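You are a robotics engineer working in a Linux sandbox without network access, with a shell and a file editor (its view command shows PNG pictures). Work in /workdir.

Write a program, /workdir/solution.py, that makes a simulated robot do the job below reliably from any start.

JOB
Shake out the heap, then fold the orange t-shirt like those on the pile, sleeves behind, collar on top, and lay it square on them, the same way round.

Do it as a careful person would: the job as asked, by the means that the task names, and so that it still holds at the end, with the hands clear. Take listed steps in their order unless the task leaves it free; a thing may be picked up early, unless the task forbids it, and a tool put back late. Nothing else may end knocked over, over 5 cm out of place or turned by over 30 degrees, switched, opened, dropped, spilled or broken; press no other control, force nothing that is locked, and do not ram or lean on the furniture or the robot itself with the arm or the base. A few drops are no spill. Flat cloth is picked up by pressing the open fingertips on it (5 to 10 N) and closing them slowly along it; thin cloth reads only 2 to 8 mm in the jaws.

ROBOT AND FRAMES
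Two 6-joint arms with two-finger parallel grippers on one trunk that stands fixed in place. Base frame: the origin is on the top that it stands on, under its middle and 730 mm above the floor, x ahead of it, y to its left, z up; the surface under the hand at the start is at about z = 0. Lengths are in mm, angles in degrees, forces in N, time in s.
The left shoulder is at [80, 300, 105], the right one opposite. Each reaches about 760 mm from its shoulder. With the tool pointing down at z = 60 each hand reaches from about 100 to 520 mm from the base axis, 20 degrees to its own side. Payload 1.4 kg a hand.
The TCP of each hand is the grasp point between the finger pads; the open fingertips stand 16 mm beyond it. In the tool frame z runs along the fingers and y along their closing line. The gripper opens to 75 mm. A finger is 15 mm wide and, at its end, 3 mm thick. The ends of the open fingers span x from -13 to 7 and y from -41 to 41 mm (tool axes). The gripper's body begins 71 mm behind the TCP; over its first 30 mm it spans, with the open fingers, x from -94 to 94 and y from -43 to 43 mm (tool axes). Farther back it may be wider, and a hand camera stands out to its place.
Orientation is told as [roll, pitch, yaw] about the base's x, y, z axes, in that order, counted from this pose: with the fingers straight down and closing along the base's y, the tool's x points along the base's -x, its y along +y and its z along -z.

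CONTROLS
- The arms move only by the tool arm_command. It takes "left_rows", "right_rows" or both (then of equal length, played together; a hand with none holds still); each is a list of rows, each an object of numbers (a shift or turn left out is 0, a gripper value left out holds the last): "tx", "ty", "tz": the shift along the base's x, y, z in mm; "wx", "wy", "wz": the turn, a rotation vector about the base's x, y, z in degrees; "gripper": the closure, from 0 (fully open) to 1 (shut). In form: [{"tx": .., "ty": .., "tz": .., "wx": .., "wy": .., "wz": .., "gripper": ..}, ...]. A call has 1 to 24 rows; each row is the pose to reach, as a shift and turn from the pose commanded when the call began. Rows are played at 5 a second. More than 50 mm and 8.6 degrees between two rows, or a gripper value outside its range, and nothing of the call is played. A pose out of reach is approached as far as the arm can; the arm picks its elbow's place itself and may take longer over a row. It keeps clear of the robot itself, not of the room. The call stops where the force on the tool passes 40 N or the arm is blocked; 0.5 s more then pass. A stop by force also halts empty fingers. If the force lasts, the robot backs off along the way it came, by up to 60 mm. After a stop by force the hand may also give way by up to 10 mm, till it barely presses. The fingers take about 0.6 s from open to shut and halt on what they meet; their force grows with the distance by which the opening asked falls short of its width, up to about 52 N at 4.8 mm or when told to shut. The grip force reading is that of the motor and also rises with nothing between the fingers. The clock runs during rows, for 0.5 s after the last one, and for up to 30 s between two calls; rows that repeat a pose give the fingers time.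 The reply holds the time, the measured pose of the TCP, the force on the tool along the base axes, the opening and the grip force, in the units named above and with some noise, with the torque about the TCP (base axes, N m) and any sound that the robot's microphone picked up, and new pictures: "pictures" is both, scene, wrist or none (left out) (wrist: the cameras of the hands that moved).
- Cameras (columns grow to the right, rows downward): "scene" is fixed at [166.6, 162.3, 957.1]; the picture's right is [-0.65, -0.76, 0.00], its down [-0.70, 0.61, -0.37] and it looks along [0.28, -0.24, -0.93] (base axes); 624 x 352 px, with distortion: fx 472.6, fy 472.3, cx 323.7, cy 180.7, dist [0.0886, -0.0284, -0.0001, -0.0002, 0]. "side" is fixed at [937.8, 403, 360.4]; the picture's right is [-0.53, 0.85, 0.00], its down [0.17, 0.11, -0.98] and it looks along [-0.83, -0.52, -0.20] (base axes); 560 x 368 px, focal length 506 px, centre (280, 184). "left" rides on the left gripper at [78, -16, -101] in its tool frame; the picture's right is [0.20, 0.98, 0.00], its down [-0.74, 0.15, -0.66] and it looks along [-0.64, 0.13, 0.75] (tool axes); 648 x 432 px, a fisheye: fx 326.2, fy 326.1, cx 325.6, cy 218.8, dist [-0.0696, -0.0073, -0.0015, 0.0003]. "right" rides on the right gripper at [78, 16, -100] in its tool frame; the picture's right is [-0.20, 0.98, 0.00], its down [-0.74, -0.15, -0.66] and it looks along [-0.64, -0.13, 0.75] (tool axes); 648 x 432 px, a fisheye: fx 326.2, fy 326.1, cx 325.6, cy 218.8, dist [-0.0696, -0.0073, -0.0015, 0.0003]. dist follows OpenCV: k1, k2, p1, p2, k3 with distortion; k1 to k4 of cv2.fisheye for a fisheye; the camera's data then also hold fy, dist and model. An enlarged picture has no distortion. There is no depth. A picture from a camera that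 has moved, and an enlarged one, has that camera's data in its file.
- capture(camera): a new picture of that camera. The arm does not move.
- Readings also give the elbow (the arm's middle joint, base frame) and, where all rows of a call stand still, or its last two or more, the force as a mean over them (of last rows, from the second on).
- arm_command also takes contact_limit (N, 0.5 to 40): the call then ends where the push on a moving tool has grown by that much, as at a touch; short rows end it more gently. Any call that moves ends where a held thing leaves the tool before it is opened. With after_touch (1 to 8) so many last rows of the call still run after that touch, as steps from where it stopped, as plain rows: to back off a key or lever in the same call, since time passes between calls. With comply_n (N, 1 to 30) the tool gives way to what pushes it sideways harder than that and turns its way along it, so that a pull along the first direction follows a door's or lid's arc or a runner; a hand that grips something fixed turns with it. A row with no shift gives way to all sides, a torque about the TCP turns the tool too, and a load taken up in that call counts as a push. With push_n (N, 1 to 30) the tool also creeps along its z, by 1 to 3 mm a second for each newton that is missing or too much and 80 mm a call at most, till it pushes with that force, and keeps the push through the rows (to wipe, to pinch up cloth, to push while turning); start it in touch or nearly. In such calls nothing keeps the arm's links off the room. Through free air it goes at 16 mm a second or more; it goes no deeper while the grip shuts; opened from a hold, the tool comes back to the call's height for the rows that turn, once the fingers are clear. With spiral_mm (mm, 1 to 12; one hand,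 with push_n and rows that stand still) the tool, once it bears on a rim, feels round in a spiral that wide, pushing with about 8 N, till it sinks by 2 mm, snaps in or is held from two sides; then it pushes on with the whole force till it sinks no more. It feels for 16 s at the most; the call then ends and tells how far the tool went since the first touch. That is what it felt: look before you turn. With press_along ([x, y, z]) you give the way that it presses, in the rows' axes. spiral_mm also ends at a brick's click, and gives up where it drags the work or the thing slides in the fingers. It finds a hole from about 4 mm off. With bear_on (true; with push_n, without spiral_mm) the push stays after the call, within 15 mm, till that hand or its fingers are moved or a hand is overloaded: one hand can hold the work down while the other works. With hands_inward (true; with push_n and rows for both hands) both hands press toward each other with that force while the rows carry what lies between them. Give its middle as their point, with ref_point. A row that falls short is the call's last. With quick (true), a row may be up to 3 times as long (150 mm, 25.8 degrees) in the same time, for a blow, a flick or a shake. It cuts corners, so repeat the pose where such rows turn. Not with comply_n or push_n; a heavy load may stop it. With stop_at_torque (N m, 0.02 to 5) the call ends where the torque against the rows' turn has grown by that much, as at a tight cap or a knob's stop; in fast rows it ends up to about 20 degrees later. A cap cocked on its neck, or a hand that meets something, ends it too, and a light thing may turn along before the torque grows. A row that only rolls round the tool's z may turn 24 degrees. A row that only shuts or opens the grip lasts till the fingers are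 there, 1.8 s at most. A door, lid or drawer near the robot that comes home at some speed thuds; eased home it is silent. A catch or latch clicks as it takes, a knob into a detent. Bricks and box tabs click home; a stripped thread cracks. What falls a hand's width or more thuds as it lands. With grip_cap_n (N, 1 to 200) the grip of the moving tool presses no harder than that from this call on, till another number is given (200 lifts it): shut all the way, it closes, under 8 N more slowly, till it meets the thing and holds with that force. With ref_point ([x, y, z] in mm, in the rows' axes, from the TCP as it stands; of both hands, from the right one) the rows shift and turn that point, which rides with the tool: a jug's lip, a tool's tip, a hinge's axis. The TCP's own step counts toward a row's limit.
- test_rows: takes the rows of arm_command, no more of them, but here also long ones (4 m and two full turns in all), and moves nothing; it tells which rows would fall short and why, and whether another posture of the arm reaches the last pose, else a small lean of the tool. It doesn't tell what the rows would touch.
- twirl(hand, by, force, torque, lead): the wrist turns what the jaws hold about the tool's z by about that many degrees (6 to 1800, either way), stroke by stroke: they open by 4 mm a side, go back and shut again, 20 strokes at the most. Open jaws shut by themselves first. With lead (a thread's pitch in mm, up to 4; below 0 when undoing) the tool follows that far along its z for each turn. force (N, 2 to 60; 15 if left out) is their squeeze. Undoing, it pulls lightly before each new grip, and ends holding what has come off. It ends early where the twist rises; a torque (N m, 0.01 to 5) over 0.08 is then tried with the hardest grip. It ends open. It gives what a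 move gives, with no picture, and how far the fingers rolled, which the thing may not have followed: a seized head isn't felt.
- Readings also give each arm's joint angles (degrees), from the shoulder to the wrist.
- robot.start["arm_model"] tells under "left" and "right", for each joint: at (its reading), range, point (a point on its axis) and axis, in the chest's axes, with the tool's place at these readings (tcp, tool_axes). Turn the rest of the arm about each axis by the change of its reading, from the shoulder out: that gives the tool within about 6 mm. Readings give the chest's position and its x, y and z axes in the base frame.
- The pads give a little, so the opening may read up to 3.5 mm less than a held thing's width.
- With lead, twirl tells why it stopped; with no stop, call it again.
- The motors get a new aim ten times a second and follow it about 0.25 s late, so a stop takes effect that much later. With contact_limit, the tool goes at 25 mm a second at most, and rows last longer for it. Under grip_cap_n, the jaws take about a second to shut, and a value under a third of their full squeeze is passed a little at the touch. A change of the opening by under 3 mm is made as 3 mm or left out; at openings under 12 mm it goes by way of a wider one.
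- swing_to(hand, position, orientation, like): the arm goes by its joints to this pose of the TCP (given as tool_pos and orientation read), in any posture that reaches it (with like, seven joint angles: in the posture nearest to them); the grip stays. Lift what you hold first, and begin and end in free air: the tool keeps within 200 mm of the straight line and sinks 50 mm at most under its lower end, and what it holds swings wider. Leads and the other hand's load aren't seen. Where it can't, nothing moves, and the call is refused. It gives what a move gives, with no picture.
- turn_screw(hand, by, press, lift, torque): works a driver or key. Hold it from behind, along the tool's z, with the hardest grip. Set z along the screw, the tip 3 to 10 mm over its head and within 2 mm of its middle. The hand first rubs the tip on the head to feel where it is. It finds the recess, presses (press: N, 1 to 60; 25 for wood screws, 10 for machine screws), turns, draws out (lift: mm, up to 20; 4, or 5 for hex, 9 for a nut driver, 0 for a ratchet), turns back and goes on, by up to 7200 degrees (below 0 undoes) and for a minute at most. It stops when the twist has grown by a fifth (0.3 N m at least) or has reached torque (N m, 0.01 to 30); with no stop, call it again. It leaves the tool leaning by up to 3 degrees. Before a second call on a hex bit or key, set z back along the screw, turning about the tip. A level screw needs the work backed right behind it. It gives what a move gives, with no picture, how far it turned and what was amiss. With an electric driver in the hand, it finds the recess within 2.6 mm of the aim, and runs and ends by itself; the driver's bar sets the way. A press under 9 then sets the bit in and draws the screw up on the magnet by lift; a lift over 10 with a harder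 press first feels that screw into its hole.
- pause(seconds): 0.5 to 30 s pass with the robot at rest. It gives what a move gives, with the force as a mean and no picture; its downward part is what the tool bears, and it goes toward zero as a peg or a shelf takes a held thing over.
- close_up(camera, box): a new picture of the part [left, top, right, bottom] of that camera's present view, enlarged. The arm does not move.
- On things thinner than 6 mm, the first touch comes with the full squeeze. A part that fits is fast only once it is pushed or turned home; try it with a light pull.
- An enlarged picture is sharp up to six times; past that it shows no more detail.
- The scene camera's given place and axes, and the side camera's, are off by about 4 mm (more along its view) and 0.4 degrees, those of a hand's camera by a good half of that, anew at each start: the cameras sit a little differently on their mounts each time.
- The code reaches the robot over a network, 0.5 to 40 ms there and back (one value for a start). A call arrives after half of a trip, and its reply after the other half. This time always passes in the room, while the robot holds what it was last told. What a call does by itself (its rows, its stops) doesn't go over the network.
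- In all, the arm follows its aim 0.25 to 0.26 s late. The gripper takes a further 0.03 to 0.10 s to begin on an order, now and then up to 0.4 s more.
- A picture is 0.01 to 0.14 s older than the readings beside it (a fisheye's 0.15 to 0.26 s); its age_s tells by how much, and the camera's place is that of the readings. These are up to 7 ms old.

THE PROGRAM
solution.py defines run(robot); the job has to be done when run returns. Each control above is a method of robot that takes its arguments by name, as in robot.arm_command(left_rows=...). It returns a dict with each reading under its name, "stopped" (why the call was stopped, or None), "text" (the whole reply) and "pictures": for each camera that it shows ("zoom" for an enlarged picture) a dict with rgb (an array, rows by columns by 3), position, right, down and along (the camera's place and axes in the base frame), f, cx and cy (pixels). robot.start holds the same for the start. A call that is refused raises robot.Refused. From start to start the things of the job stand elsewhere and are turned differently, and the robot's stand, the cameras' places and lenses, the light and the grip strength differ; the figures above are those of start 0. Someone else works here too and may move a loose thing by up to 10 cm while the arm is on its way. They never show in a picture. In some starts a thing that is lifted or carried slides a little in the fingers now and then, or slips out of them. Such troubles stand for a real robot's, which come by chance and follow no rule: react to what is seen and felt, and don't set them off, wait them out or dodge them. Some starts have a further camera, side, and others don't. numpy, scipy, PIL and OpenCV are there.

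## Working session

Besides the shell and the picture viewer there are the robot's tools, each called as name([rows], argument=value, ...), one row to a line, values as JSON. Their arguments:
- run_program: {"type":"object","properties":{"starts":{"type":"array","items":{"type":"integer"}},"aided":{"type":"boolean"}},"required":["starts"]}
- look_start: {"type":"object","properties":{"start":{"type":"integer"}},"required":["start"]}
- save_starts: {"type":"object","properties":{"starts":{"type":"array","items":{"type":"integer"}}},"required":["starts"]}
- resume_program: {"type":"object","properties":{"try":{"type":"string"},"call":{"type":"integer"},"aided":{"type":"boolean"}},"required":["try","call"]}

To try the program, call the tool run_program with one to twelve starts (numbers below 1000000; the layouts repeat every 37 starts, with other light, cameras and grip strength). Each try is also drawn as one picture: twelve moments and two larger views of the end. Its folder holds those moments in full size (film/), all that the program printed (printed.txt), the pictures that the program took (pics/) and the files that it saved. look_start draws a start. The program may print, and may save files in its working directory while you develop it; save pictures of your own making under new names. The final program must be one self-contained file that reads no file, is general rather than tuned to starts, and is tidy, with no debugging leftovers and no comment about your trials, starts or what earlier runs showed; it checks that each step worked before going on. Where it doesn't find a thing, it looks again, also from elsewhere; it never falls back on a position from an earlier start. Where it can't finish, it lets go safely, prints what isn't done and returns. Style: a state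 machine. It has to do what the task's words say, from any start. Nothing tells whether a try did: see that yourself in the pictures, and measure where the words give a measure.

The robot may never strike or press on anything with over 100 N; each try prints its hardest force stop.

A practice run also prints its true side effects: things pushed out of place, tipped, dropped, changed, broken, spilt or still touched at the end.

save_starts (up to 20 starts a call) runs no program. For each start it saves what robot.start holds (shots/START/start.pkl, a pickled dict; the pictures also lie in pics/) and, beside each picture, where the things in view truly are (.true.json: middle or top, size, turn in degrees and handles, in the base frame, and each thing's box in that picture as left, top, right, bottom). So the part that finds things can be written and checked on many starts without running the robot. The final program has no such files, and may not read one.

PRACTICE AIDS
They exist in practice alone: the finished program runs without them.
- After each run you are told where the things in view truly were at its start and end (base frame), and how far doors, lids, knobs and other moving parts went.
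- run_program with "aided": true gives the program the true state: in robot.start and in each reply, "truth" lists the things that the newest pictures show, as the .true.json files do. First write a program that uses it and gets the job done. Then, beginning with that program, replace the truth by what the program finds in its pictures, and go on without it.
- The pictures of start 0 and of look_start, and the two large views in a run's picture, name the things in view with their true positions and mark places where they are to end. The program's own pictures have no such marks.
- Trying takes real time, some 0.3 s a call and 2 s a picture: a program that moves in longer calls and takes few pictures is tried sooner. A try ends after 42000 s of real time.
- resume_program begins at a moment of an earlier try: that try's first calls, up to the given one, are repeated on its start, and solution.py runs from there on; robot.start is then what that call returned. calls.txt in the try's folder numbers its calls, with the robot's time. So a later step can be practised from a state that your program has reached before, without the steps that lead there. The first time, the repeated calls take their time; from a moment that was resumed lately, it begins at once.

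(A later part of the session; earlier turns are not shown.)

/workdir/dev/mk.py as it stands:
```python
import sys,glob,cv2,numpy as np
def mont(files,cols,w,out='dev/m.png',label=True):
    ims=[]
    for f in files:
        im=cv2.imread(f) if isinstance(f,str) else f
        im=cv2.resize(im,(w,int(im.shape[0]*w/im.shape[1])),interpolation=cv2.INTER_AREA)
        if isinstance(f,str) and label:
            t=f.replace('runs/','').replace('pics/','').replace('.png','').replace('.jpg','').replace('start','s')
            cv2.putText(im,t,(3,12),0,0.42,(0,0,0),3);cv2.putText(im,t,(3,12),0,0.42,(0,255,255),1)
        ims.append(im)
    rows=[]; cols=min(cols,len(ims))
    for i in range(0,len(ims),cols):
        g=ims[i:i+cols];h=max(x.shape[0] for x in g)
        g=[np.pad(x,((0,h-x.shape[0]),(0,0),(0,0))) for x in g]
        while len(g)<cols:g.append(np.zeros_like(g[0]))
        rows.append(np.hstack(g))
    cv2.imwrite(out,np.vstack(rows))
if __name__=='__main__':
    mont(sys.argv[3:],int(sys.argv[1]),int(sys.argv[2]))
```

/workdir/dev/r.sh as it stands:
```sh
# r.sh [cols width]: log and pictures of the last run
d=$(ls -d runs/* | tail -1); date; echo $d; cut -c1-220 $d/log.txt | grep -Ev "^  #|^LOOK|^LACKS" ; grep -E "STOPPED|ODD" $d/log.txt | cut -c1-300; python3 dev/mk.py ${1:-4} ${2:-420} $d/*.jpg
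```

resume_program(try="047_start13", call=191, aided=true)

```text
start 13: the program ran to its end; ended at 332 s after 38 calls; force stops 0; side effects: none; picture: runs/055_start13/film.png
truly, at the start (base frame, mm): orange t-shirt middle [435.0, -253.0, 31.0], its own corners (two of the hem, then the upper outer ends) [[502.0, -254.0, 2.0], [447.0, -255.0, 2.0], [406.0, -156.0, 1.0], [487.0, -331.0, 1.0]], the middle of its top edge [333.0, -238.0, 2.0], 21% lying open; folded blue t-shirt middle [473.0, 203.0, 39.0], turned 66.0 degrees; folded white t-shirt middle [479.0, 206.0, 18.0], turned 63.0 degrees; linen board middle [476.0, 207.0, 4.0], turned 65.0 degrees; small wash basket middle [151.0, -614.0, 33.0], turned 93.0 degrees
truly, at the end (base frame, mm): orange t-shirt middle [495.0, 192.0, 67.0], its own corners (two of the hem, then the upper outer ends) [[419.0, 190.0, 68.0], [469.0, 226.0, 55.0], [475.0, 184.0, 64.0], [511.0, 176.0, 70.0]], the middle of its top edge [411.0, 193.0, 51.0], 25% lying open; folded blue t-shirt middle [473.0, 203.0, 39.0], turned 66.0 degrees; folded white t-shirt middle [479.0, 206.0, 18.0], turned 63.0 degrees; linen board middle [476.0, 207.0, 4.0], turned 65.0 degrees; small wash basket middle [151.0, -614.0, 33.0], turned 93.0 degrees
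```

```bash
cd /workdir; sh dev/r.sh 5 360
```

```text
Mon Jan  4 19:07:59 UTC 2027
runs/055_start13
PACKET [348, -213] 212.3 [238, 201] fill 0.90
PINCH [('l', (15, 10, 0), (15, -30, -15), 17.4), ('r', (0, -10, 0), (0, -10, 30), 9.3)]
WIDTHS [7.4, 7.0]
OVERHANG far,left,near,right [3, 14, -25, 13] b [3, 7, 14, 3] skew 5 fill 0.81 collar -26 3.9 flaw 1.08 True 93.0
NOTE sides [108, 101, 87, 79, 57] [88, 97, 104, 106, 100]
```

View /workdir/dev/m.png

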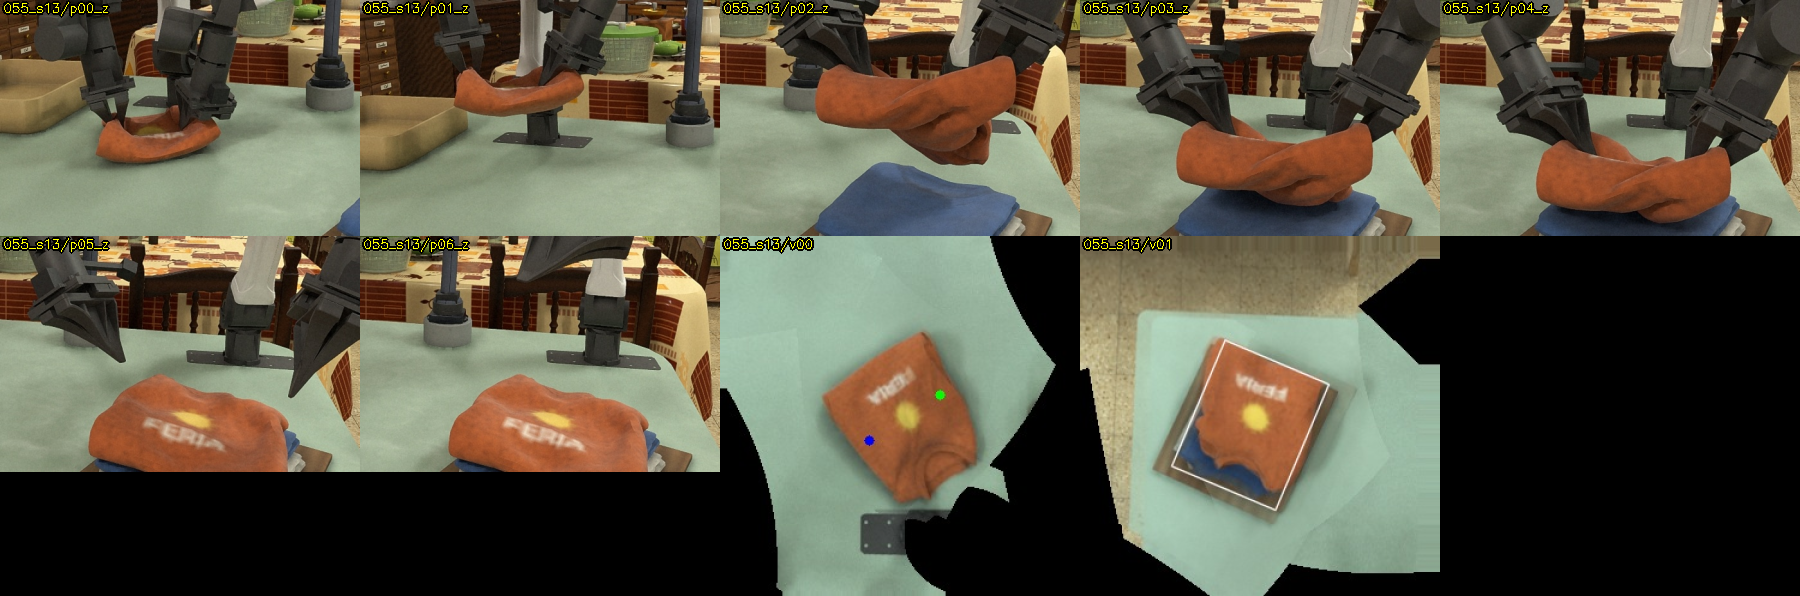

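```bash
cd /workdir && wc -l dev/src/*.py && cat dev/src/e_hold.py dev/src/h_fold.py
```

```text
  209 dev/src/a_kin.py
  148 dev/src/b_cam.py
  151 dev/src/c_rig.py
  163 dev/src/d_look.py
  237 dev/src/e_hold.py
  171 dev/src/f_spread.py
  267 dev/src/g_shirt.py
  104 dev/src/h_fold.py
  274 dev/src/j_job.py
 1724 total
# ---------------------------------------------------------------- planning how a hand is held

FINGERTIP = np.array([-3.0, 0.0, 16.0])
HOVER = 115.0
ARMS_APART = 14.0
SHOULDER_LIFT = np.array([0.0, 20.0, 0.0, 0.0, 0.0, 0.0])
# The attitudes to choose from: a twist, a lean that keeps both fingertips level, and a roll that does not.
ATTITUDE_TICKS = np.arange(-180.0, 180.0, 15.0), np.arange(-100.0, 101.0, 10.0), np.arange(-90.0, 91.0, 15.0)
TWIST, LEAN, ROLL = (ticks.ravel() for ticks in np.meshgrid(*ATTITUDE_TICKS, indexing="ij"))
ATTITUDES = turn(2, TWIST) @ Rotation.from_rotvec(np.c_[ROLL, LEAN, 0 * ROLL], degrees=True).as_matrix() @ FINGERS_DOWN
CHANGE_COSTS = [(wrap(ticks[:, None] - ticks) / scale) ** 2 for ticks, scale in zip(ATTITUDE_TICKS, (15.0, 36.0, 36.0))]


@dataclass
class Stroke:
    """What one hand does: it pinches at the first point of a way, and lets go at the last."""
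    way: np.ndarray             # places of the fingertips
    across: np.ndarray          # heading of the line in which the fingers should close, for all points or for each
    leeway: float = 90.0        # by how much that heading may be off at the pinch
    slant: np.ndarray = 0.0     # how far the fingers point along that heading instead of down
    bank: np.ndarray = 0.0      # and how far to the left of it
    strictness: float = 1.0     # how much it matters that the hand turns only as these angles do
    opening: float = 45.0
    wipe: np.ndarray = 0.0      # shift of the opened fingers before they rise
    press: float = 7.0          # in newtons
    smooths: bool = False       # whether the fingers also press as they open, to spread what they have gathered
    pinches: bool = True        # if not, the way begins where the hand is
    lets_go: bool = True

    def pinch_alone(self):
        angles = {name: np.ravel(getattr(self, name))[0] for name in ("across", "slant", "bank")}
        return replace(self, way=self.way[:1], wipe=0.0, lets_go=False, **angles)

    def stations(self):
        """The way with two places of approach and three of retreat, and the wanted turn of the hand at each."""
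        first, last = self.way[0], self.way[-1] + self.wipe
        approach = [at_height(first, max(HOVER, first[2] + 80.0)), first + 36.0 * UP] if self.pinches else [first] * 2
        retreat = [last + 30.0 * UP, at_height(last, max(HOVER, last[2] + 60.0))] if self.lets_go else [last] * 2
        across, slant, bank = (np.pad(np.broadcast_to(angles, len(self.way)), (2, 3), "edge")
                               for angles in (self.across, self.slant, self.bank))
        return np.vstack([approach, self.way, last, retreat]), turn(2, across) @ turn(1, -slant) @ turn(0, bank)


class Route:
    """All postures in which a hand can pass the stations of a stroke, and the cheapest chain of them."""

    def __init__(self, hands, hand, stroke):
        self.stroke, self.arm = stroke, hands.rig.arms[hand]
        tips, turns = stroke.stations()
        axes = turns[:, None] @ ATTITUDES
        self.choices = self.arm.joints(tips[:, None] - axes @ FINGERTIP, axes)
        self.reached = ~np.isnan(self.choices[..., 0])
        self.choice_balls = self.arm.balls(self.choices[self.reached]).astype(np.float32)
        self.stiffness = 60.0 * stroke.strictness / np.clip(norm(np.diff(tips, axis=0)), 15.0, 90.0)
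        deviation, tilt = np.abs(wrap(TWIST - 90.0, 180.0)), np.hypot(LEAN, ROLL)
        wishes = np.tile((tilt / 120.0) ** 2, (len(tips), 1))
        wishes[-4] += stroke.lets_go * ((tilt / 25.0) ** 2 + (deviation / 50.0) ** 2)
        if stroke.pinches:
            uneven = np.abs(axes[2, :, 2, 1]) > abs(turns[2, 2, 0]) + 0.02
            allowed = ~uneven & (np.abs(ROLL) < 20.0) & (tilt < 55.0) & (deviation <= stroke.leeway)
            wishes[2] = np.where(allowed, (deviation / 30.0) ** 2 + (LEAN / 25.0) ** 2 + (ROLL / 10.0) ** 2, np.inf)
        else:
            wishes[2] = 200.0 * ((axes[2] - self.arm.pose(hands.rig.aim[hand])[1]) ** 2).sum((1, 2))
        leeway = hands.leeway(self.arm, self.choice_balls)
        self.costs = np.where(self.reached, wishes, np.inf)
        self.costs[self.reached] += np.where(leeway > 0.0, np.maximum(18.0 - leeway, 0.0) / 25.0, np.inf)
        self.choose(self.costs)

    def choose(self, costs):
        totals = costs.reshape(-1, *map(len, ATTITUDE_TICKS)).copy()
        for i, stiffness in enumerate(self.stiffness):
            onward = totals[i]
            for changes in CHANGE_COSTS:
                onward = (onward[..., None] + stiffness * changes[:, None, None]).min(0)
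            totals[i + 1] += onward
        chain, self.cost = [totals[-1].argmin()], totals[-1].min()
        for total, stiffness in zip(totals[-2::-1], self.stiffness[::-1]):
            changes = sum(np.ix_(*(c[i] for c, i in zip(CHANGE_COSTS, np.unravel_index(chain[0], total.shape)))))
            chain.insert(0, (total + stiffness * changes).argmin())
        self.postures = self.choices[np.arange(len(chain)), chain]
        self.balls = self.arm.balls(self.postures)

    def avoid(self, other_balls, softness):
        """Choose anew, keeping away from the other arm as it stands at each station."""
        parts = np.split(self.choice_balls, np.cumsum(self.reached.sum(1))[:-1])
        gaps = np.concatenate([arms_gap(part, other) for part, other in zip(parts, other_balls)])
        costs = self.costs.copy()
        costs[self.reached] += (np.maximum(2.0 * ARMS_APART - gaps, 0.0) / softness) ** 2
        self.choose(costs)

    def is_sound(self):
        """Whether the hand also stays on its way, and clear of the robot, between the stations."""
        postures = dense(self.postures, 2)
        places = self.arm.pose(postures)[0]
        return norm(places - dense(places[::2], 2)).max() < 35.0 and own_gap(self.arm.balls(postures)).min() > 15.0


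def cost_of(plan):
    return sum(route.cost for route in plan.values())


# ---------------------------------------------------------------- pinching and carrying

class Hands:
    """Plans and makes strokes, with one hand or with both in step. A plan gives the route for each hand."""

    def __init__(self, rig, table):
        self.rig, self.table = rig, table
        self.misses = 0     # setbacks in a row; they make the next try differ

    def leeway(self, arm, balls):
        """How much more room an arm has than it needs from itself, the mast and what is on the table."""
        hand = balls[..., WRIST_AND_PALM, :]
        over = hand[..., 2] - BALL_RADII[WRIST_AND_PALM] - self.table.grid.sample(self.table.heights, hand)
        return np.minimum(over.min(-1) - 5.0, own_gap(balls) - 20.0)

    def plan(self, strokes):
        """A plan for these strokes with which the arms stay apart; None if there is none."""
        if any(np.isnan(stroke.way).any() for stroke in strokes.values()):
            return None
        if any(len(s.way) > 1 and s.pinches for s in strokes.values()):
            if not self.plan({hand: stroke.pinch_alone() for hand, stroke in strokes.items()}):
                return None
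        routes = {hand: Route(self, hand, stroke) for hand, stroke in strokes.items()}
        if np.isinf(cost_of(routes)):
            return None
        plans = (self.keep_apart({hand: copy.copy(routes[hand]) for hand in order}) for order in itertools.permutations(routes))
        return min(filter(None, plans), key=cost_of, default=None)

    def keep_apart(self, plan):
        """Let the arms give way to each other in turn, ever more firmly; gives the plan if that succeeds."""
        parked = np.tile(PARK, (max(len(route.postures) for route in plan.values()), 1))

        def balls(hand, steps):
            return self.rig.arms[hand].balls(dense(plan[hand].postures if hand in plan else parked, steps))

        needed = ARMS_APART + 5.0 * min(self.misses, 2)
        for softness, hand in itertools.product((40.0, 20.0, 10.0, 4.0), plan):
            if arms_gap(balls("left", 2), balls("right", 2)).min() < needed + 4.0:
                plan[hand].avoid(balls(OTHER[hand], 1), softness)
        apart = arms_gap(balls("left", 2), balls("right", 2)).min() > needed
        return plan if apart and all(route.is_sound() for route in plan.values()) else None

    def plan_either(self, *strokes):
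        """The best plan for one hand to make the first of these strokes that can be made."""
        for stroke in strokes:
            plans = list(filter(None, (self.plan({hand: stroke}) for hand in HANDS)))
            if plans:
                return min(plans, key=cost_of)
        return None

    def tip(self, hand):
        p, axes = self.rig.arms[hand].pose(self.rig.aim[hand])
        return p + axes @ FINGERTIP

    def plan_onward(self, ways, across=0.0, **manner):
        """A plan to go on along these ways from where the hands are."""
        return self.plan({hand: Stroke(np.vstack([self.tip(hand), way]), across, pinches=False, **manner)
                          for hand, way in ways.items()})

    def bear_down(self, plan, station, shares):
        """Press at a station while the jaws go through these shares of their opening."""
        for i, share in enumerate(shares):
            # The press changes from row to row, since a row that only works the jaws would wait for them.
            extra = 3.0 * min(self.misses, 1) + i % 2
            aims = {h: [r.arm.pressing(r.postures[station], r.stroke.press + extra)] for h, r in plan.items()}
            self.rig.lead(aims, CREEP, {h: share * r.stroke.opening for h, r in plan.items()})
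        self.rig.flush()

    def pinch(self, plan):
        """Press the open fingertips on the cloth and close them."""
        self.rig.travel({**dict.fromkeys(HANDS, PARK), **{h: r.postures[0] for h, r in plan.items()}},
                        {h: r.stroke.opening for h, r in plan.items()})
        self.rig.stay()
        self.advance(plan, slice(1, 2), STEADY)
        self.advance(plan, slice(2, 3), CREEP)
        self.bear_down(plan, 2, (1.0, 1.0, 0.84, 0.68, 0.52, 0.36, 0.2, 0.0))
        self.advance(plan, slice(2, 3), STEADY)
        self.check_hold(plan)

    def advance(self, plan, part, pace):
        self.rig.lead({hand: route.postures[part] for hand, route in plan.items()}, pace)

    def check_hold(self, plan):
        self.rig.flush()
        if any(self.rig.width(hand) < HELD_WIDTH for hand in plan):
            raise Setback("a hand is empty")

    def let_go(self, plan):
        if any(route.stroke.smooths for route in plan.values()):
            self.bear_down(plan, -4, [0.0, 0.0, *np.linspace(0.2, 1.0, 7), 1.0])
        else:
            self.rig.stay(2, {hand: self.rig.width(hand) + 24.0 for hand in plan})
        self.advance(plan, slice(-3, -1), GENTLE)
        self.advance(plan, slice(-1, None), STEADY)
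        if self.cloth_clings():
            raise Setback("the shirt clings to a finger")

    def cloth_clings(self):
        """Shut the jaws, which should be empty, and tell whether they meet cloth."""
        self.rig.stay(1, dict.fromkeys(HANDS, 0.0))
        self.rig.flush()
        return any(self.rig.width(hand) >= HELD_WIDTH for hand in HANDS)

    def carry(self, plan, pace, landing=0):
        """Follow the way and let go; the cloth is given time to hang still before so many last points."""
        self.advance(plan, slice(3, -3 - landing), pace)
        if landing:
            self.rig.stay(7)
            self.advance(plan, slice(-3 - landing, -3), pace)
        self.check_hold(plan)
        self.let_go(plan)

    def shift_to(self, heights):
        """Queue a move of these hands straight up or down to these heights; tells whether they can go there."""
        ways = {hand: np.linspace(self.tip(hand), at_height(self.tip(hand), z), 6)[1:] for hand, z in heights.items()}
        if plan := self.plan_onward(ways, lets_go=False):
            self.advance(plan, slice(3, -3), GENTLE)
        return bool(plan)

    def set_down(self):
        """From any state: lower what a hand still holds, open, rise and park."""
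        places = {hand: self.tip(hand) for hand in HANDS}
        if any(self.rig.opening[hand] == 0 and self.rig.width(hand) >= HELD_WIDTH for hand in HANDS):
            floors = {hand: self.table.grid.sample(self.table.heights, places[hand]) + 25.0 for hand in HANDS}
            with suppress(Setback):
                self.shift_to({hand: min(places[hand][2], floors[hand]) for hand in HANDS})
                self.rig.flush()
        for opening, height in ((40.0, HOVER + 20.0), (JAWS, 250.0), (JAWS, 350.0)):
            self.rig.stay(3, dict.fromkeys(HANDS, opening))
            if not self.shift_to({hand: max(self.tip(hand)[2], height) for hand in HANDS}):
                self.rig.lead({h: [self.rig.aim[h] - SHOULDER_LIFT * (self.tip(h)[2] < HOVER)] for h in HANDS}, GENTLE)
            if not self.cloth_clings():
                break
        self.rig.park()


# ---------------------------------------------------------------- folding

def arc(start, end, height):
    phase = np.linspace(0.0, np.pi, 9)
    share = 0.35 * (1.0 - np.cos(phase)) + 0.3 * phase / np.pi
    return between([start, end], share) + np.outer(height * np.sin(phase), UP)


def next_tuck(body):
    """The point to fold in next, in the body's frame: both sides at the hem, then the sleeves."""
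    for stretch, side in itertools.product(((42.0, 50.0), (ARMPIT, np.inf)), (1, -1)):
        tip = body.outermost(side, *stretch)
        if side * tip[1] > HALF_STRIP + 32.0:
            return tip
    return None


def plan_tuck(hands, body, tip):
    """A plan to turn a point of the edge over the fold line. The strip tapers, as its ends widen when they hang."""
    side, beyond = np.sign(tip[1]), tip[0] - WAIST
    inward, line, strokes = -side * heading(body.frame.bearing + 90.0), HALF_WAIST - TAPER * abs(beyond), []
    for inset in np.arange(10.0, 60.0, 8.0) + 4.0 * min(hands.misses, 2):
        start, radius = body.frame.place(tip) + inset * inward, abs(tip[1]) - inset - line
        end = body.frame.place([tip[0] - 2.0 * TAPER * radius * np.sign(beyond), side * max(line - radius + 2.0, 6.0 - HALF_STRIP)])
        if hands.table.grid.sample(hands.table.room, start - 20.0 * inward) > -4.0:
            stroke = Stroke(arc(at_height(start, 2.0), at_height(end, 15.0), max(0.8 * radius, 15.0)), angle(inward),
                            opening=40.0, wipe=at_height(20.0 * inward, 0.0))
            strokes += [replace(stroke, leeway=30.0, slant=np.linspace(15.0 * (not hands.misses), -25.0, 9)), stroke]
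    return hands.plan_either(*strokes[:4])


def plan_double(hands, body):
    """A plan to take the strip by its shoulders and lay them on the hem, which turns it face up."""
    frame, wipe = body.frame, at_height(-30.0 * heading(body.frame.bearing), 3.0)
    for inset, span in itertools.product((14.0, 28.0, 42.0, 56.0, 76.0), (118.0, 134.0)):
        asides = np.array([span, -span]) / 2
        along = body.sight.reach(frame, [52.0, -52.0]).min() - inset - 5.0 * min(hands.misses, 2)
        points = at_height(frame.place(np.c_[[along] * 2, asides]), 3.0)
        end = at_height(frame.place([2.0 * body.length - LENGTH - along + 58.0, 0.0]), 26.0)
        strokes = abreast(points, arc(points.mean(0), end, 160.0 - 0.8 * inset), np.full(9, frame.bearing), span,
                          toe_in=130.0, leeway=45.0, opening=46.0, wipe=wipe)
        if plan := hands.table.grid.sample(hands.table.inland, points).min() > 22.0 and hands.plan(strokes):
            return plan
    return None


# ---------------------------------------------------------------- stacking

HOLD_BACK, HANGING = 22.0, 180.0    # how far behind its fold the packet is held, and how much then hangs down
# How the held fold is raised off the table and laid down again: ahead and up.
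RAISING = HANGING * np.array([[0, 0], [0.06, 0.25], [0.22, 0.56], [0.42, 0.84], [0.5, 1.1], [0.35, 1.6]])
LAYING = HANGING * np.array([[-0.96, 1.45], [-0.96, 1.2], [-0.93, 0.98], [-0.84, 0.83], [-0.67, 0.68], [-0.46, 0.52],
                             [-0.24, 0.36], [-0.07, 0.21], [0.0, 0.11]])


def upright(frame, profile, floor):
    """A way in the upright plane along a frame."""
    return at_height(frame.place(profile * [1.0, 0.0]), floor + profile[:, 1])


def plan_carry(hands, packet, pile):
    """A plan for both hands to take the packet by the ends of its fold and lay it on the pile."""
    sides = [packet.frame.ahead(HOLD_BACK).turned(deg) for deg in (-90.0, 90.0)]
    inset = 12.0 + 4.0 * min(hands.misses, 2)
    points = at_height([side.place([packet.sight.reach(side, [0.0])[0] - inset, 0.0]) for side in sides], 3.0)
    raised = upright(Frame(points.mean(0)[:2], packet.frame.bearing), RAISING, 3.0)
    for leeway, run in itertools.product((15.0, 45.0), HANGING - np.array([0.0, 35.0, 60.0])):
        laid = upright(pile.ahead(104.0 - HOLD_BACK), np.maximum(LAYING, -run), PILE_TOP)
        way = np.vstack([raised, np.linspace(raised[-1], laid[0], 4)[1:-1], laid])
        facings = np.interp(np.arange(len(way)), [5, 8], [facing_of(points), pile.bearing])
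        strokes = abreast(points, way, facings, norm(points[0] - points[1]), toe_in=90.0, slant=10.0, leeway=leeway,
                          opening=50.0)
        for stroke in strokes.values():
            stroke.wipe = at_height(-24.0 * heading(stroke.across[-1]), 0.0)
        if plan := hands.plan(strokes):
            return plan
    return None


def plan_ferry(hands, packet, pile):
    """A plan for one hand to take the packet behind its fold and swing it round its own foot to the pile."""
    hand, plans = min(HANDS, key=lambda h: norm(pile.origin - NOMINAL[h].foot[:2])), []
    raised, laid = upright(packet.frame.ahead(28.0), RAISING, 3.0), upright(pile.ahead(84.0), LAYING, PILE_TOP)
    laid[-1, 2] = PILE_TOP + 8.0
    for swing, rounds in itertools.product(swings(hand, raised[-1], laid[0]), (0.0, 360.0)):
        way = np.vstack([raised, swing, laid])
        turning = (pile.bearing + 180.0 - packet.frame.bearing) % 360.0 - rounds
        across = packet.frame.bearing + 90.0 + np.interp(np.arange(len(way)), [5, 13], [0.0, turning])
        plans.append(hands.plan({hand: Stroke(way, across, 5.0, opening=JAWS, press=9.0, smooths=True)}))
    return min(filter(None, plans), key=cost_of, default=None)


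def plan_tug(hands, stacked):
    """A plan to draw out the corner that falls shortest of its place, or two such; None if none does."""
    lacks, strokes = stacked.lacks(), []
    for i in np.argsort(-norm(lacks))[:(norm(lacks) > max(10.0, 0.5 * norm(lacks).max())).sum()]:
        start, way = stacked.corners[i] - 14.0 * CORNERS[i], stacked.pile.bearing + angle(lacks[i])
        places = stacked.pile.place(np.linspace(start, start + lacks[i], 5))
        strokes.append(Stroke(at_height(places, PILE_TOP + np.array([4.0, 16.0, 20.0, 18.0, 14.0])), way, 45.0,
                              wipe=at_height(10.0 * heading(way), 6.0)))
    both = (hands.plan(dict(zip(HANDS, pair))) for pair in itertools.permutations(strokes[:2], 2))
    return min(filter(None, both), key=cost_of, default=None) or hands.plan_either(*strokes)
```

```bash
cd /workdir && cat dev/src/j_job.py; ls dev dev/exp* 2>/dev/null | head -120
```

```text
# ---------------------------------------------------------------- the job

HEM_SPAN = 283.0


class State(Enum):
    SURVEY = "the things have not been found"
    SHAKE_OUT = "the shirt is not shaken out flat"
    FOLD_SIDES = "the shirt's sides are not folded in"
    FOLD_IN_HALF = "the shirt is not folded in half"
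    STACK = "the shirt is not on the pile"
    SQUARE_UP = "the shirt does not lie neatly on the pile"
    LEFT_UNTIDY = "the shirt is folded and on the pile, but not neatly"
    DONE = "nothing is left to do"


# How often each state may be gone through.
PATIENCE = {State.SURVEY: 9, State.SHAKE_OUT: 70, State.FOLD_SIDES: 70, State.FOLD_IN_HALF: 14, State.STACK: 12,
            State.SQUARE_UP: 60}


class Hold(Enum):
    """What the shirt was held by when it was last laid down."""
    NONE, TIPS, HEM, HEM_TO_SWAP = range(4)


class Job:
    """The state machine. Each state looks at what the last one left, acts at most once and names the next state."""

    def __init__(self, robot):
        self.rig, self.table = Rig(robot), Table()
        self.eyes, self.hands = Eyes(self.rig), Hands(self.rig, self.table)
        self.visits = dict.fromkeys(State, 0)
        self.around = None          # points round the place where the shirt should be
        self.sight = None           # the last look, if nothing has been touched since
        self.pile = self.body = None
        self.hold, self.lane, self.held_ends = Hold.NONE, None, None
        self.hem_holds = self.flat_lays = self.tucks = self.tugs = 0    # in a row
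        self.rounds = 0

    # The states

    def survey(self):
        views = []
        for hand in HANDS:
            views += self.eyes.survey(hand, jitter=2.0 * (self.visits[State.SURVEY] - 1))
            if calibrate(self.rig, hand, views) < 8:
                raise Setback("a camera does not find the robot's feet")
        self.eyes.learn_colours(views)
        mosaic = self.table.chart(self.eyes, views)
        shirt, pile = (self.table.grid.outline((mosaic.share(colour) > 0.6) & (self.table.inland > 0))
                       for colour in (is_orange, is_blue))
        if shirt is None or pile is None:
            raise Setback("the shirt or the pile is not in sight")
        self.around, self.pile = shirt, find_pile(self.eyes, pile)
        return State.SHAKE_OUT

    def shake_out(self):
        sight = self.look()
        if self.table.has_changed(sight) and self.visits[State.SURVEY] < 4:
            return State.SURVEY
        if self.hold is Hold.HEM_TO_SWAP and self.spread_by_hem(self.held_corners(sight)[::-1]):
            return State.SHAKE_OUT
        if hem := self.find_hem(sight):
            self.body, self.tucks = trace_body(sight, sight.midline(hem, 30.0, 190.0)), 0
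            if self.ready_to_fold():
                return State.FOLD_SIDES
            by_hem = self.hem_holds < (4 if self.body.sleeve_reach() > 24.0 else 2)
            if self.turn_face_down(sight, hem) if by_hem else self.spread_by_sleeves():
                return State.SHAKE_OUT
        if not self.spread_by_tips(sight, self.tip_pairs(sight)):
            self.fetch(sight)
        return State.SHAKE_OUT

    def fold_sides(self):
        self.body = trace_body(self.look(5.0), self.body.frame)
        if not self.body.is_stretched() or self.tucks > 8:
            return State.SHAKE_OUT
        tip = next_tuck(self.body)
        if tip is None:
            return State.FOLD_IN_HALF
        plan = plan_tuck(self.hands, self.body, tip)
        self.hold, self.hem_holds, self.flat_lays = Hold.NONE, 0, 0
        if not plan:
            return State.SHAKE_OUT
        self.tucks += 1
        self.make(plan, GENTLE)
        return State.FOLD_SIDES

    def fold_in_half(self):
        self.body = trace_body(self.look(5.0), self.body.frame)
        plan = self.body.is_strip() and plan_double(self.hands, self.body)
        if not plan:
            return State.SHAKE_OUT
        self.make(plan, CARRYING)
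        self.around = self.body.frame.ahead(WAIST / 2).place(CORNERS * FOLDED_HALF)
        return State.STACK

    def stack(self):
        packet = trace_packet(self.look(10.0), self.body.frame.ahead(WAIST).turned(180.0))
        if not packet.is_sound():
            return State.SHAKE_OUT
        self.look_at_pile()
        plan = plan_carry(self.hands, packet, self.pile) or plan_ferry(self.hands, packet, self.pile)
        if not plan:
            self.table.awkward_lanes.append(self.lane)
            return State.SHAKE_OUT
        self.around = np.vstack([self.around, self.pile.place(CORNERS * FOLDED_HALF)])
        self.make(plan, CARRYING, len(LAYING) - 1)
        self.rounds, self.tugs = self.rounds + 1, 0
        return State.SQUARE_UP

    def square_up(self):
        stacked = inspect_pile(self.eyes, self.pile)
        self.around = stacked.sight.outline
        if moved := follow_pile(stacked.sight.mosaic, self.pile):
            self.pile = moved
        if moved or not stacked.is_folded():
            return State.SHAKE_OUT
        if plan := stacked.flaw() > 0.76 + 0.03 * self.tugs and self.tugs < 7 and plan_tug(self.hands, stacked):
            self.tugs += 1
            self.make(plan, CREEP)
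            return State.SQUARE_UP
        if stacked.flaw() < min(0.84 + 0.06 * self.rounds, 1.0):
            return State.DONE
        can_redo = all(self.visits[state] < 0.8 * limit for state, limit in PATIENCE.items())
        return State.SHAKE_OUT if can_redo else State.LEFT_UNTIDY

    # Their parts

    def look_at_pile(self):
        before, self.pile = self.pile, find_pile(self.eyes, self.pile.place(CORNERS * FOLDED_HALF))
        if norm(self.pile.origin - before.origin) > 30.0:
            self.survey()

    def look(self, z=3.0):
        self.sight = self.sight or look_at_shirt(self.eyes, self.around, z)
        self.around = self.sight.outline
        return self.sight

    def make(self, plan, pace, landing=0):
        self.sight = None
        self.hands.pinch(plan)
        self.hands.carry(plan, pace, landing)

    def find_hem(self, sight):
        """The hem's frame or None. It is expected where it was held or hung lowest; elsewhere it has to fit better."""
        searches = [(None, 6.0)]
        if self.hold in (Hold.HEM, Hold.TIPS):
            held = Frame(self.held_ends.mean(0), self.lane.bearing)
            searches.insert(0, (held if self.hold is Hold.HEM else held.ahead(300.0).turned(180.0), 10.5))
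        for near, tolerance in searches:
            hem, misfit = sight.find(HEM_END, near)
            if misfit < tolerance:
                return hem
        return None

    def ready_to_fold(self):
        body = self.body
        trunk = body.frame.place(Grid([[20.0, -125.0], [body.length - 50.0, 125.0]], 0.0, 10.0).points)
        flat = body.is_stretched() and body.sight.grid.sample(body.sight.depth, trunk).min() > -8.0
        if not flat or body.sight.shows_print():
            return False
        self.flat_lays += 1
        if body.sleeve_reach() < 24.0 / self.flat_lays or body.length < LENGTH - 8.0 - 8.0 * self.flat_lays:
            return False
        clear = self.table.grid.sample(self.table.room, trunk).min() > 0.0
        tucks = (plan_tuck(self.hands, body, cuff) for cuff in body.cuffs())
        if clear and plan_double(self.hands, body) and all(tucks):
            return True
        if self.hold is Hold.HEM:
            self.table.awkward_lanes.append(self.lane)
        return False

    def pinch_place(self, sight, tip, radius=36.0):
        """A place for a pinch near a point of the outline, with the height of what bears it; NaN if that is unsure."""
        point = sight.within(tip, radius)
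        on_pile = np.clip(self.pile.local(point), 22.0 - FOLDED_HALF, FOLDED_HALF - 22.0)
        if norm(self.pile.place(on_pile) - point) < 30.0:
            return at_height(self.pile.place(on_pile), PILE_TOP)
        distances = norm(sight.points - point) + 1000.0 * (self.table.grid.sample(self.table.room, sight.points) < 12.0)
        return at_height(sight.points[distances.argmin()], 0.0 if distances.min() < 45.0 else np.nan)

    def held_corners(self, sight):
        outward = unit(self.held_ends - self.held_ends.mean(0)) - 0.6 * heading(self.lane.bearing)
        return np.array([self.pinch_place(sight, sight.tip_near(*pair), 32.0) for pair in zip(self.held_ends, outward)])

    def tip_pairs(self, sight):
        """What hung lowest with each point held before, and then the pairs of tips that lie farthest apart."""
        pairs = sorted(itertools.combinations(sight.tips(), 2), key=lambda pair: -norm(pair[0] - pair[1]))
        if self.hold is not Hold.TIPS:
            return pairs
        lowest = sight.outline[(sight.outline @ heading(self.lane.bearing)).argmax()]
        return [(lowest, sight.tip_near(end, end - sight.points.mean(0))) for end in self.held_ends] + pairs

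    def lay(self, hold, plan, lane, newer_first=HANDS):
        self.sight, self.lane = None, lane
        self.hands.pinch(plan)
        self.hold = Hold.NONE
        self.around = [lane.place(hand, 460.0, out, 0.0)[:2] for hand in HANDS for out in (0.0, 390.0)]
        if hold is Hold.HEM_TO_SWAP:
            self.hands.carry(plan, 60.0)
        else:
            spread(self.hands, plan, lane, HEM_SPAN if hold is Hold.HEM else 520.0, hold is Hold.HEM)
        self.hold, self.held_ends = hold, np.array([self.hands.tip(hand)[:2] for hand in newer_first])

    def turn_face_down(self, sight, hem):
        """Hold the hem so that the shirt comes to lie face down, or else prepare that hold."""
        corners = np.array([self.pinch_place(sight, sight.nearest(hem.place([-5.0, side * 160.0])), 32.0)
                            for side in ((-1, 1) if sight.shows_print() else (1, -1))])
        if self.spread_by_hem(corners):
            return True
        if not sight.shows_print() and self.body.length < LENGTH - 45.0:
            return self.spread_by_hem(corners[::-1])
        if found := plan_swap(self.hands, corners[::-1]):
            self.hem_holds = 0
            self.lay(Hold.HEM_TO_SWAP, *found)
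        return bool(found)

    def spread_by_hem(self, corners):
        if found := self.hands.misses < 3 and plan_spread(self.hands, corners, HEM_SPAN, FLAT_SHAPE):
            self.lay(Hold.HEM, *found)
            self.hem_holds += 1
        return bool(found)

    def spread_by_sleeves(self):
        return self.spread_by_tips(self.body.sight, [self.body.frame.place(self.body.cuffs(ARMPIT + 50.0))])

    def spread_by_tips(self, sight, pairs):
        for pair in pairs[self.hands.misses // 2:][:10]:
            points = np.array([self.pinch_place(sight, tip) for tip in pair])
            order = min((1, -1), key=lambda o: abs(facing_of(points[::o])))
            apart = norm(points[0] - points[1])
            if found := apart > 110.0 and plan_spread(self.hands, points[::order], max(380.0, apart), LOOSE_SHAPE):
                self.hem_holds = 0
                self.lay(Hold.TIPS, *found, HANDS[::order])
                return True
        return False

    def fetch(self, sight):
        lane = next(find_lanes(self.table, 380.0, LOOSE_SHAPE))
        for tip in self.rig.random.permutation(sight.outline)[:20]:
            point = self.pinch_place(sight, tip, 50.0)
            hand = min(HANDS, key=lambda h: abs(norm(point[:2] - NOMINAL[h].foot[:2]) - 300.0))
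            if plan := plan_fetch(self.hands, hand, point, lane):
                self.hold = Hold.NONE
                self.around = np.vstack([self.around, plan[hand].stroke.way[-7:, :2]])
                self.make(plan, 70.0)
                return
        raise Setback("the shirt is out of reach")

    def run(self):
        steps = {State.SURVEY: self.survey, State.SHAKE_OUT: self.shake_out, State.FOLD_SIDES: self.fold_sides,
                 State.FOLD_IN_HALF: self.fold_in_half, State.STACK: self.stack, State.SQUARE_UP: self.square_up}
        state = State.SURVEY
        while self.visits[state] < PATIENCE.get(state, 0):
            self.visits[state] += 1
            try:
                state = steps[state]()
                self.hands.misses = 0
            except Setback as setback:
                print(f"Looking again, because {setback}.")
                self.sight = None
                with suppress(Setback):
                    self.hands.set_down()
                self.hands.misses += 1
        with suppress(Setback):
            self.rig.park()
        if state is not State.DONE:
            print(f"Not done: {state.value}.")


def run(robot):
    Job(robot).run()
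dev:
ba.py
ba16.pkl
ba2.py
ba28.pkl
ba31.pkl
ba8.pkl
balls.pkl
build.py
cal12.pkl
cal20.pkl
cal25.pkl
cal3.pkl
cal31.pkl
cal33.pkl
cal4.pkl
cal6.pkl
cam.py
cf0.py
cf1.py
cf2.py
cf3.py
col.py
coll.pkl
coll2.pkl
e1.py
e2.py
e3.py
e4.py
e5.py
e6.py
ed.py
f1.py
f2.py
f3.py
f4.py
f5.py
fake.py
fl.py
g1.py
g2.py
g3.py
g4.py
g5.py
g6.py
gl.py
h1.py
h2.py
h3.py
hook.py
hv.py
k1.py
kin0.py
last.py
last.sh
ld.py
lib0.py
look.py
look2.py
m.png
m0.png
m0.py
m1.png
m1.py
m12.png
m2.py
m24.png
m36.png
mk.py
mont.py
mont2.py
pool.pkl
pool.py
pool2.pkl
r.sh
rows.py
sh.sh
src
src_v1
src_v2
src_v3
src_v4
src_v5
src_v6
src_v7
sum.py
surv.py
survey.txt
t.py
t1.py
t10.py
t11.py
t12.py
t13.py
t14.py
t15.py
t16.py
t17.py
t18.py
t19.py
t2.py
t20.py
t21.py
t22.py
t23.py
t24.py
t25.py
t26.py
t27.py
t28.py
t29.py
t3.py
t30.py
t31.py
t32.py
t33.py
t34.py
t35.py
t4.py
t5.py
```

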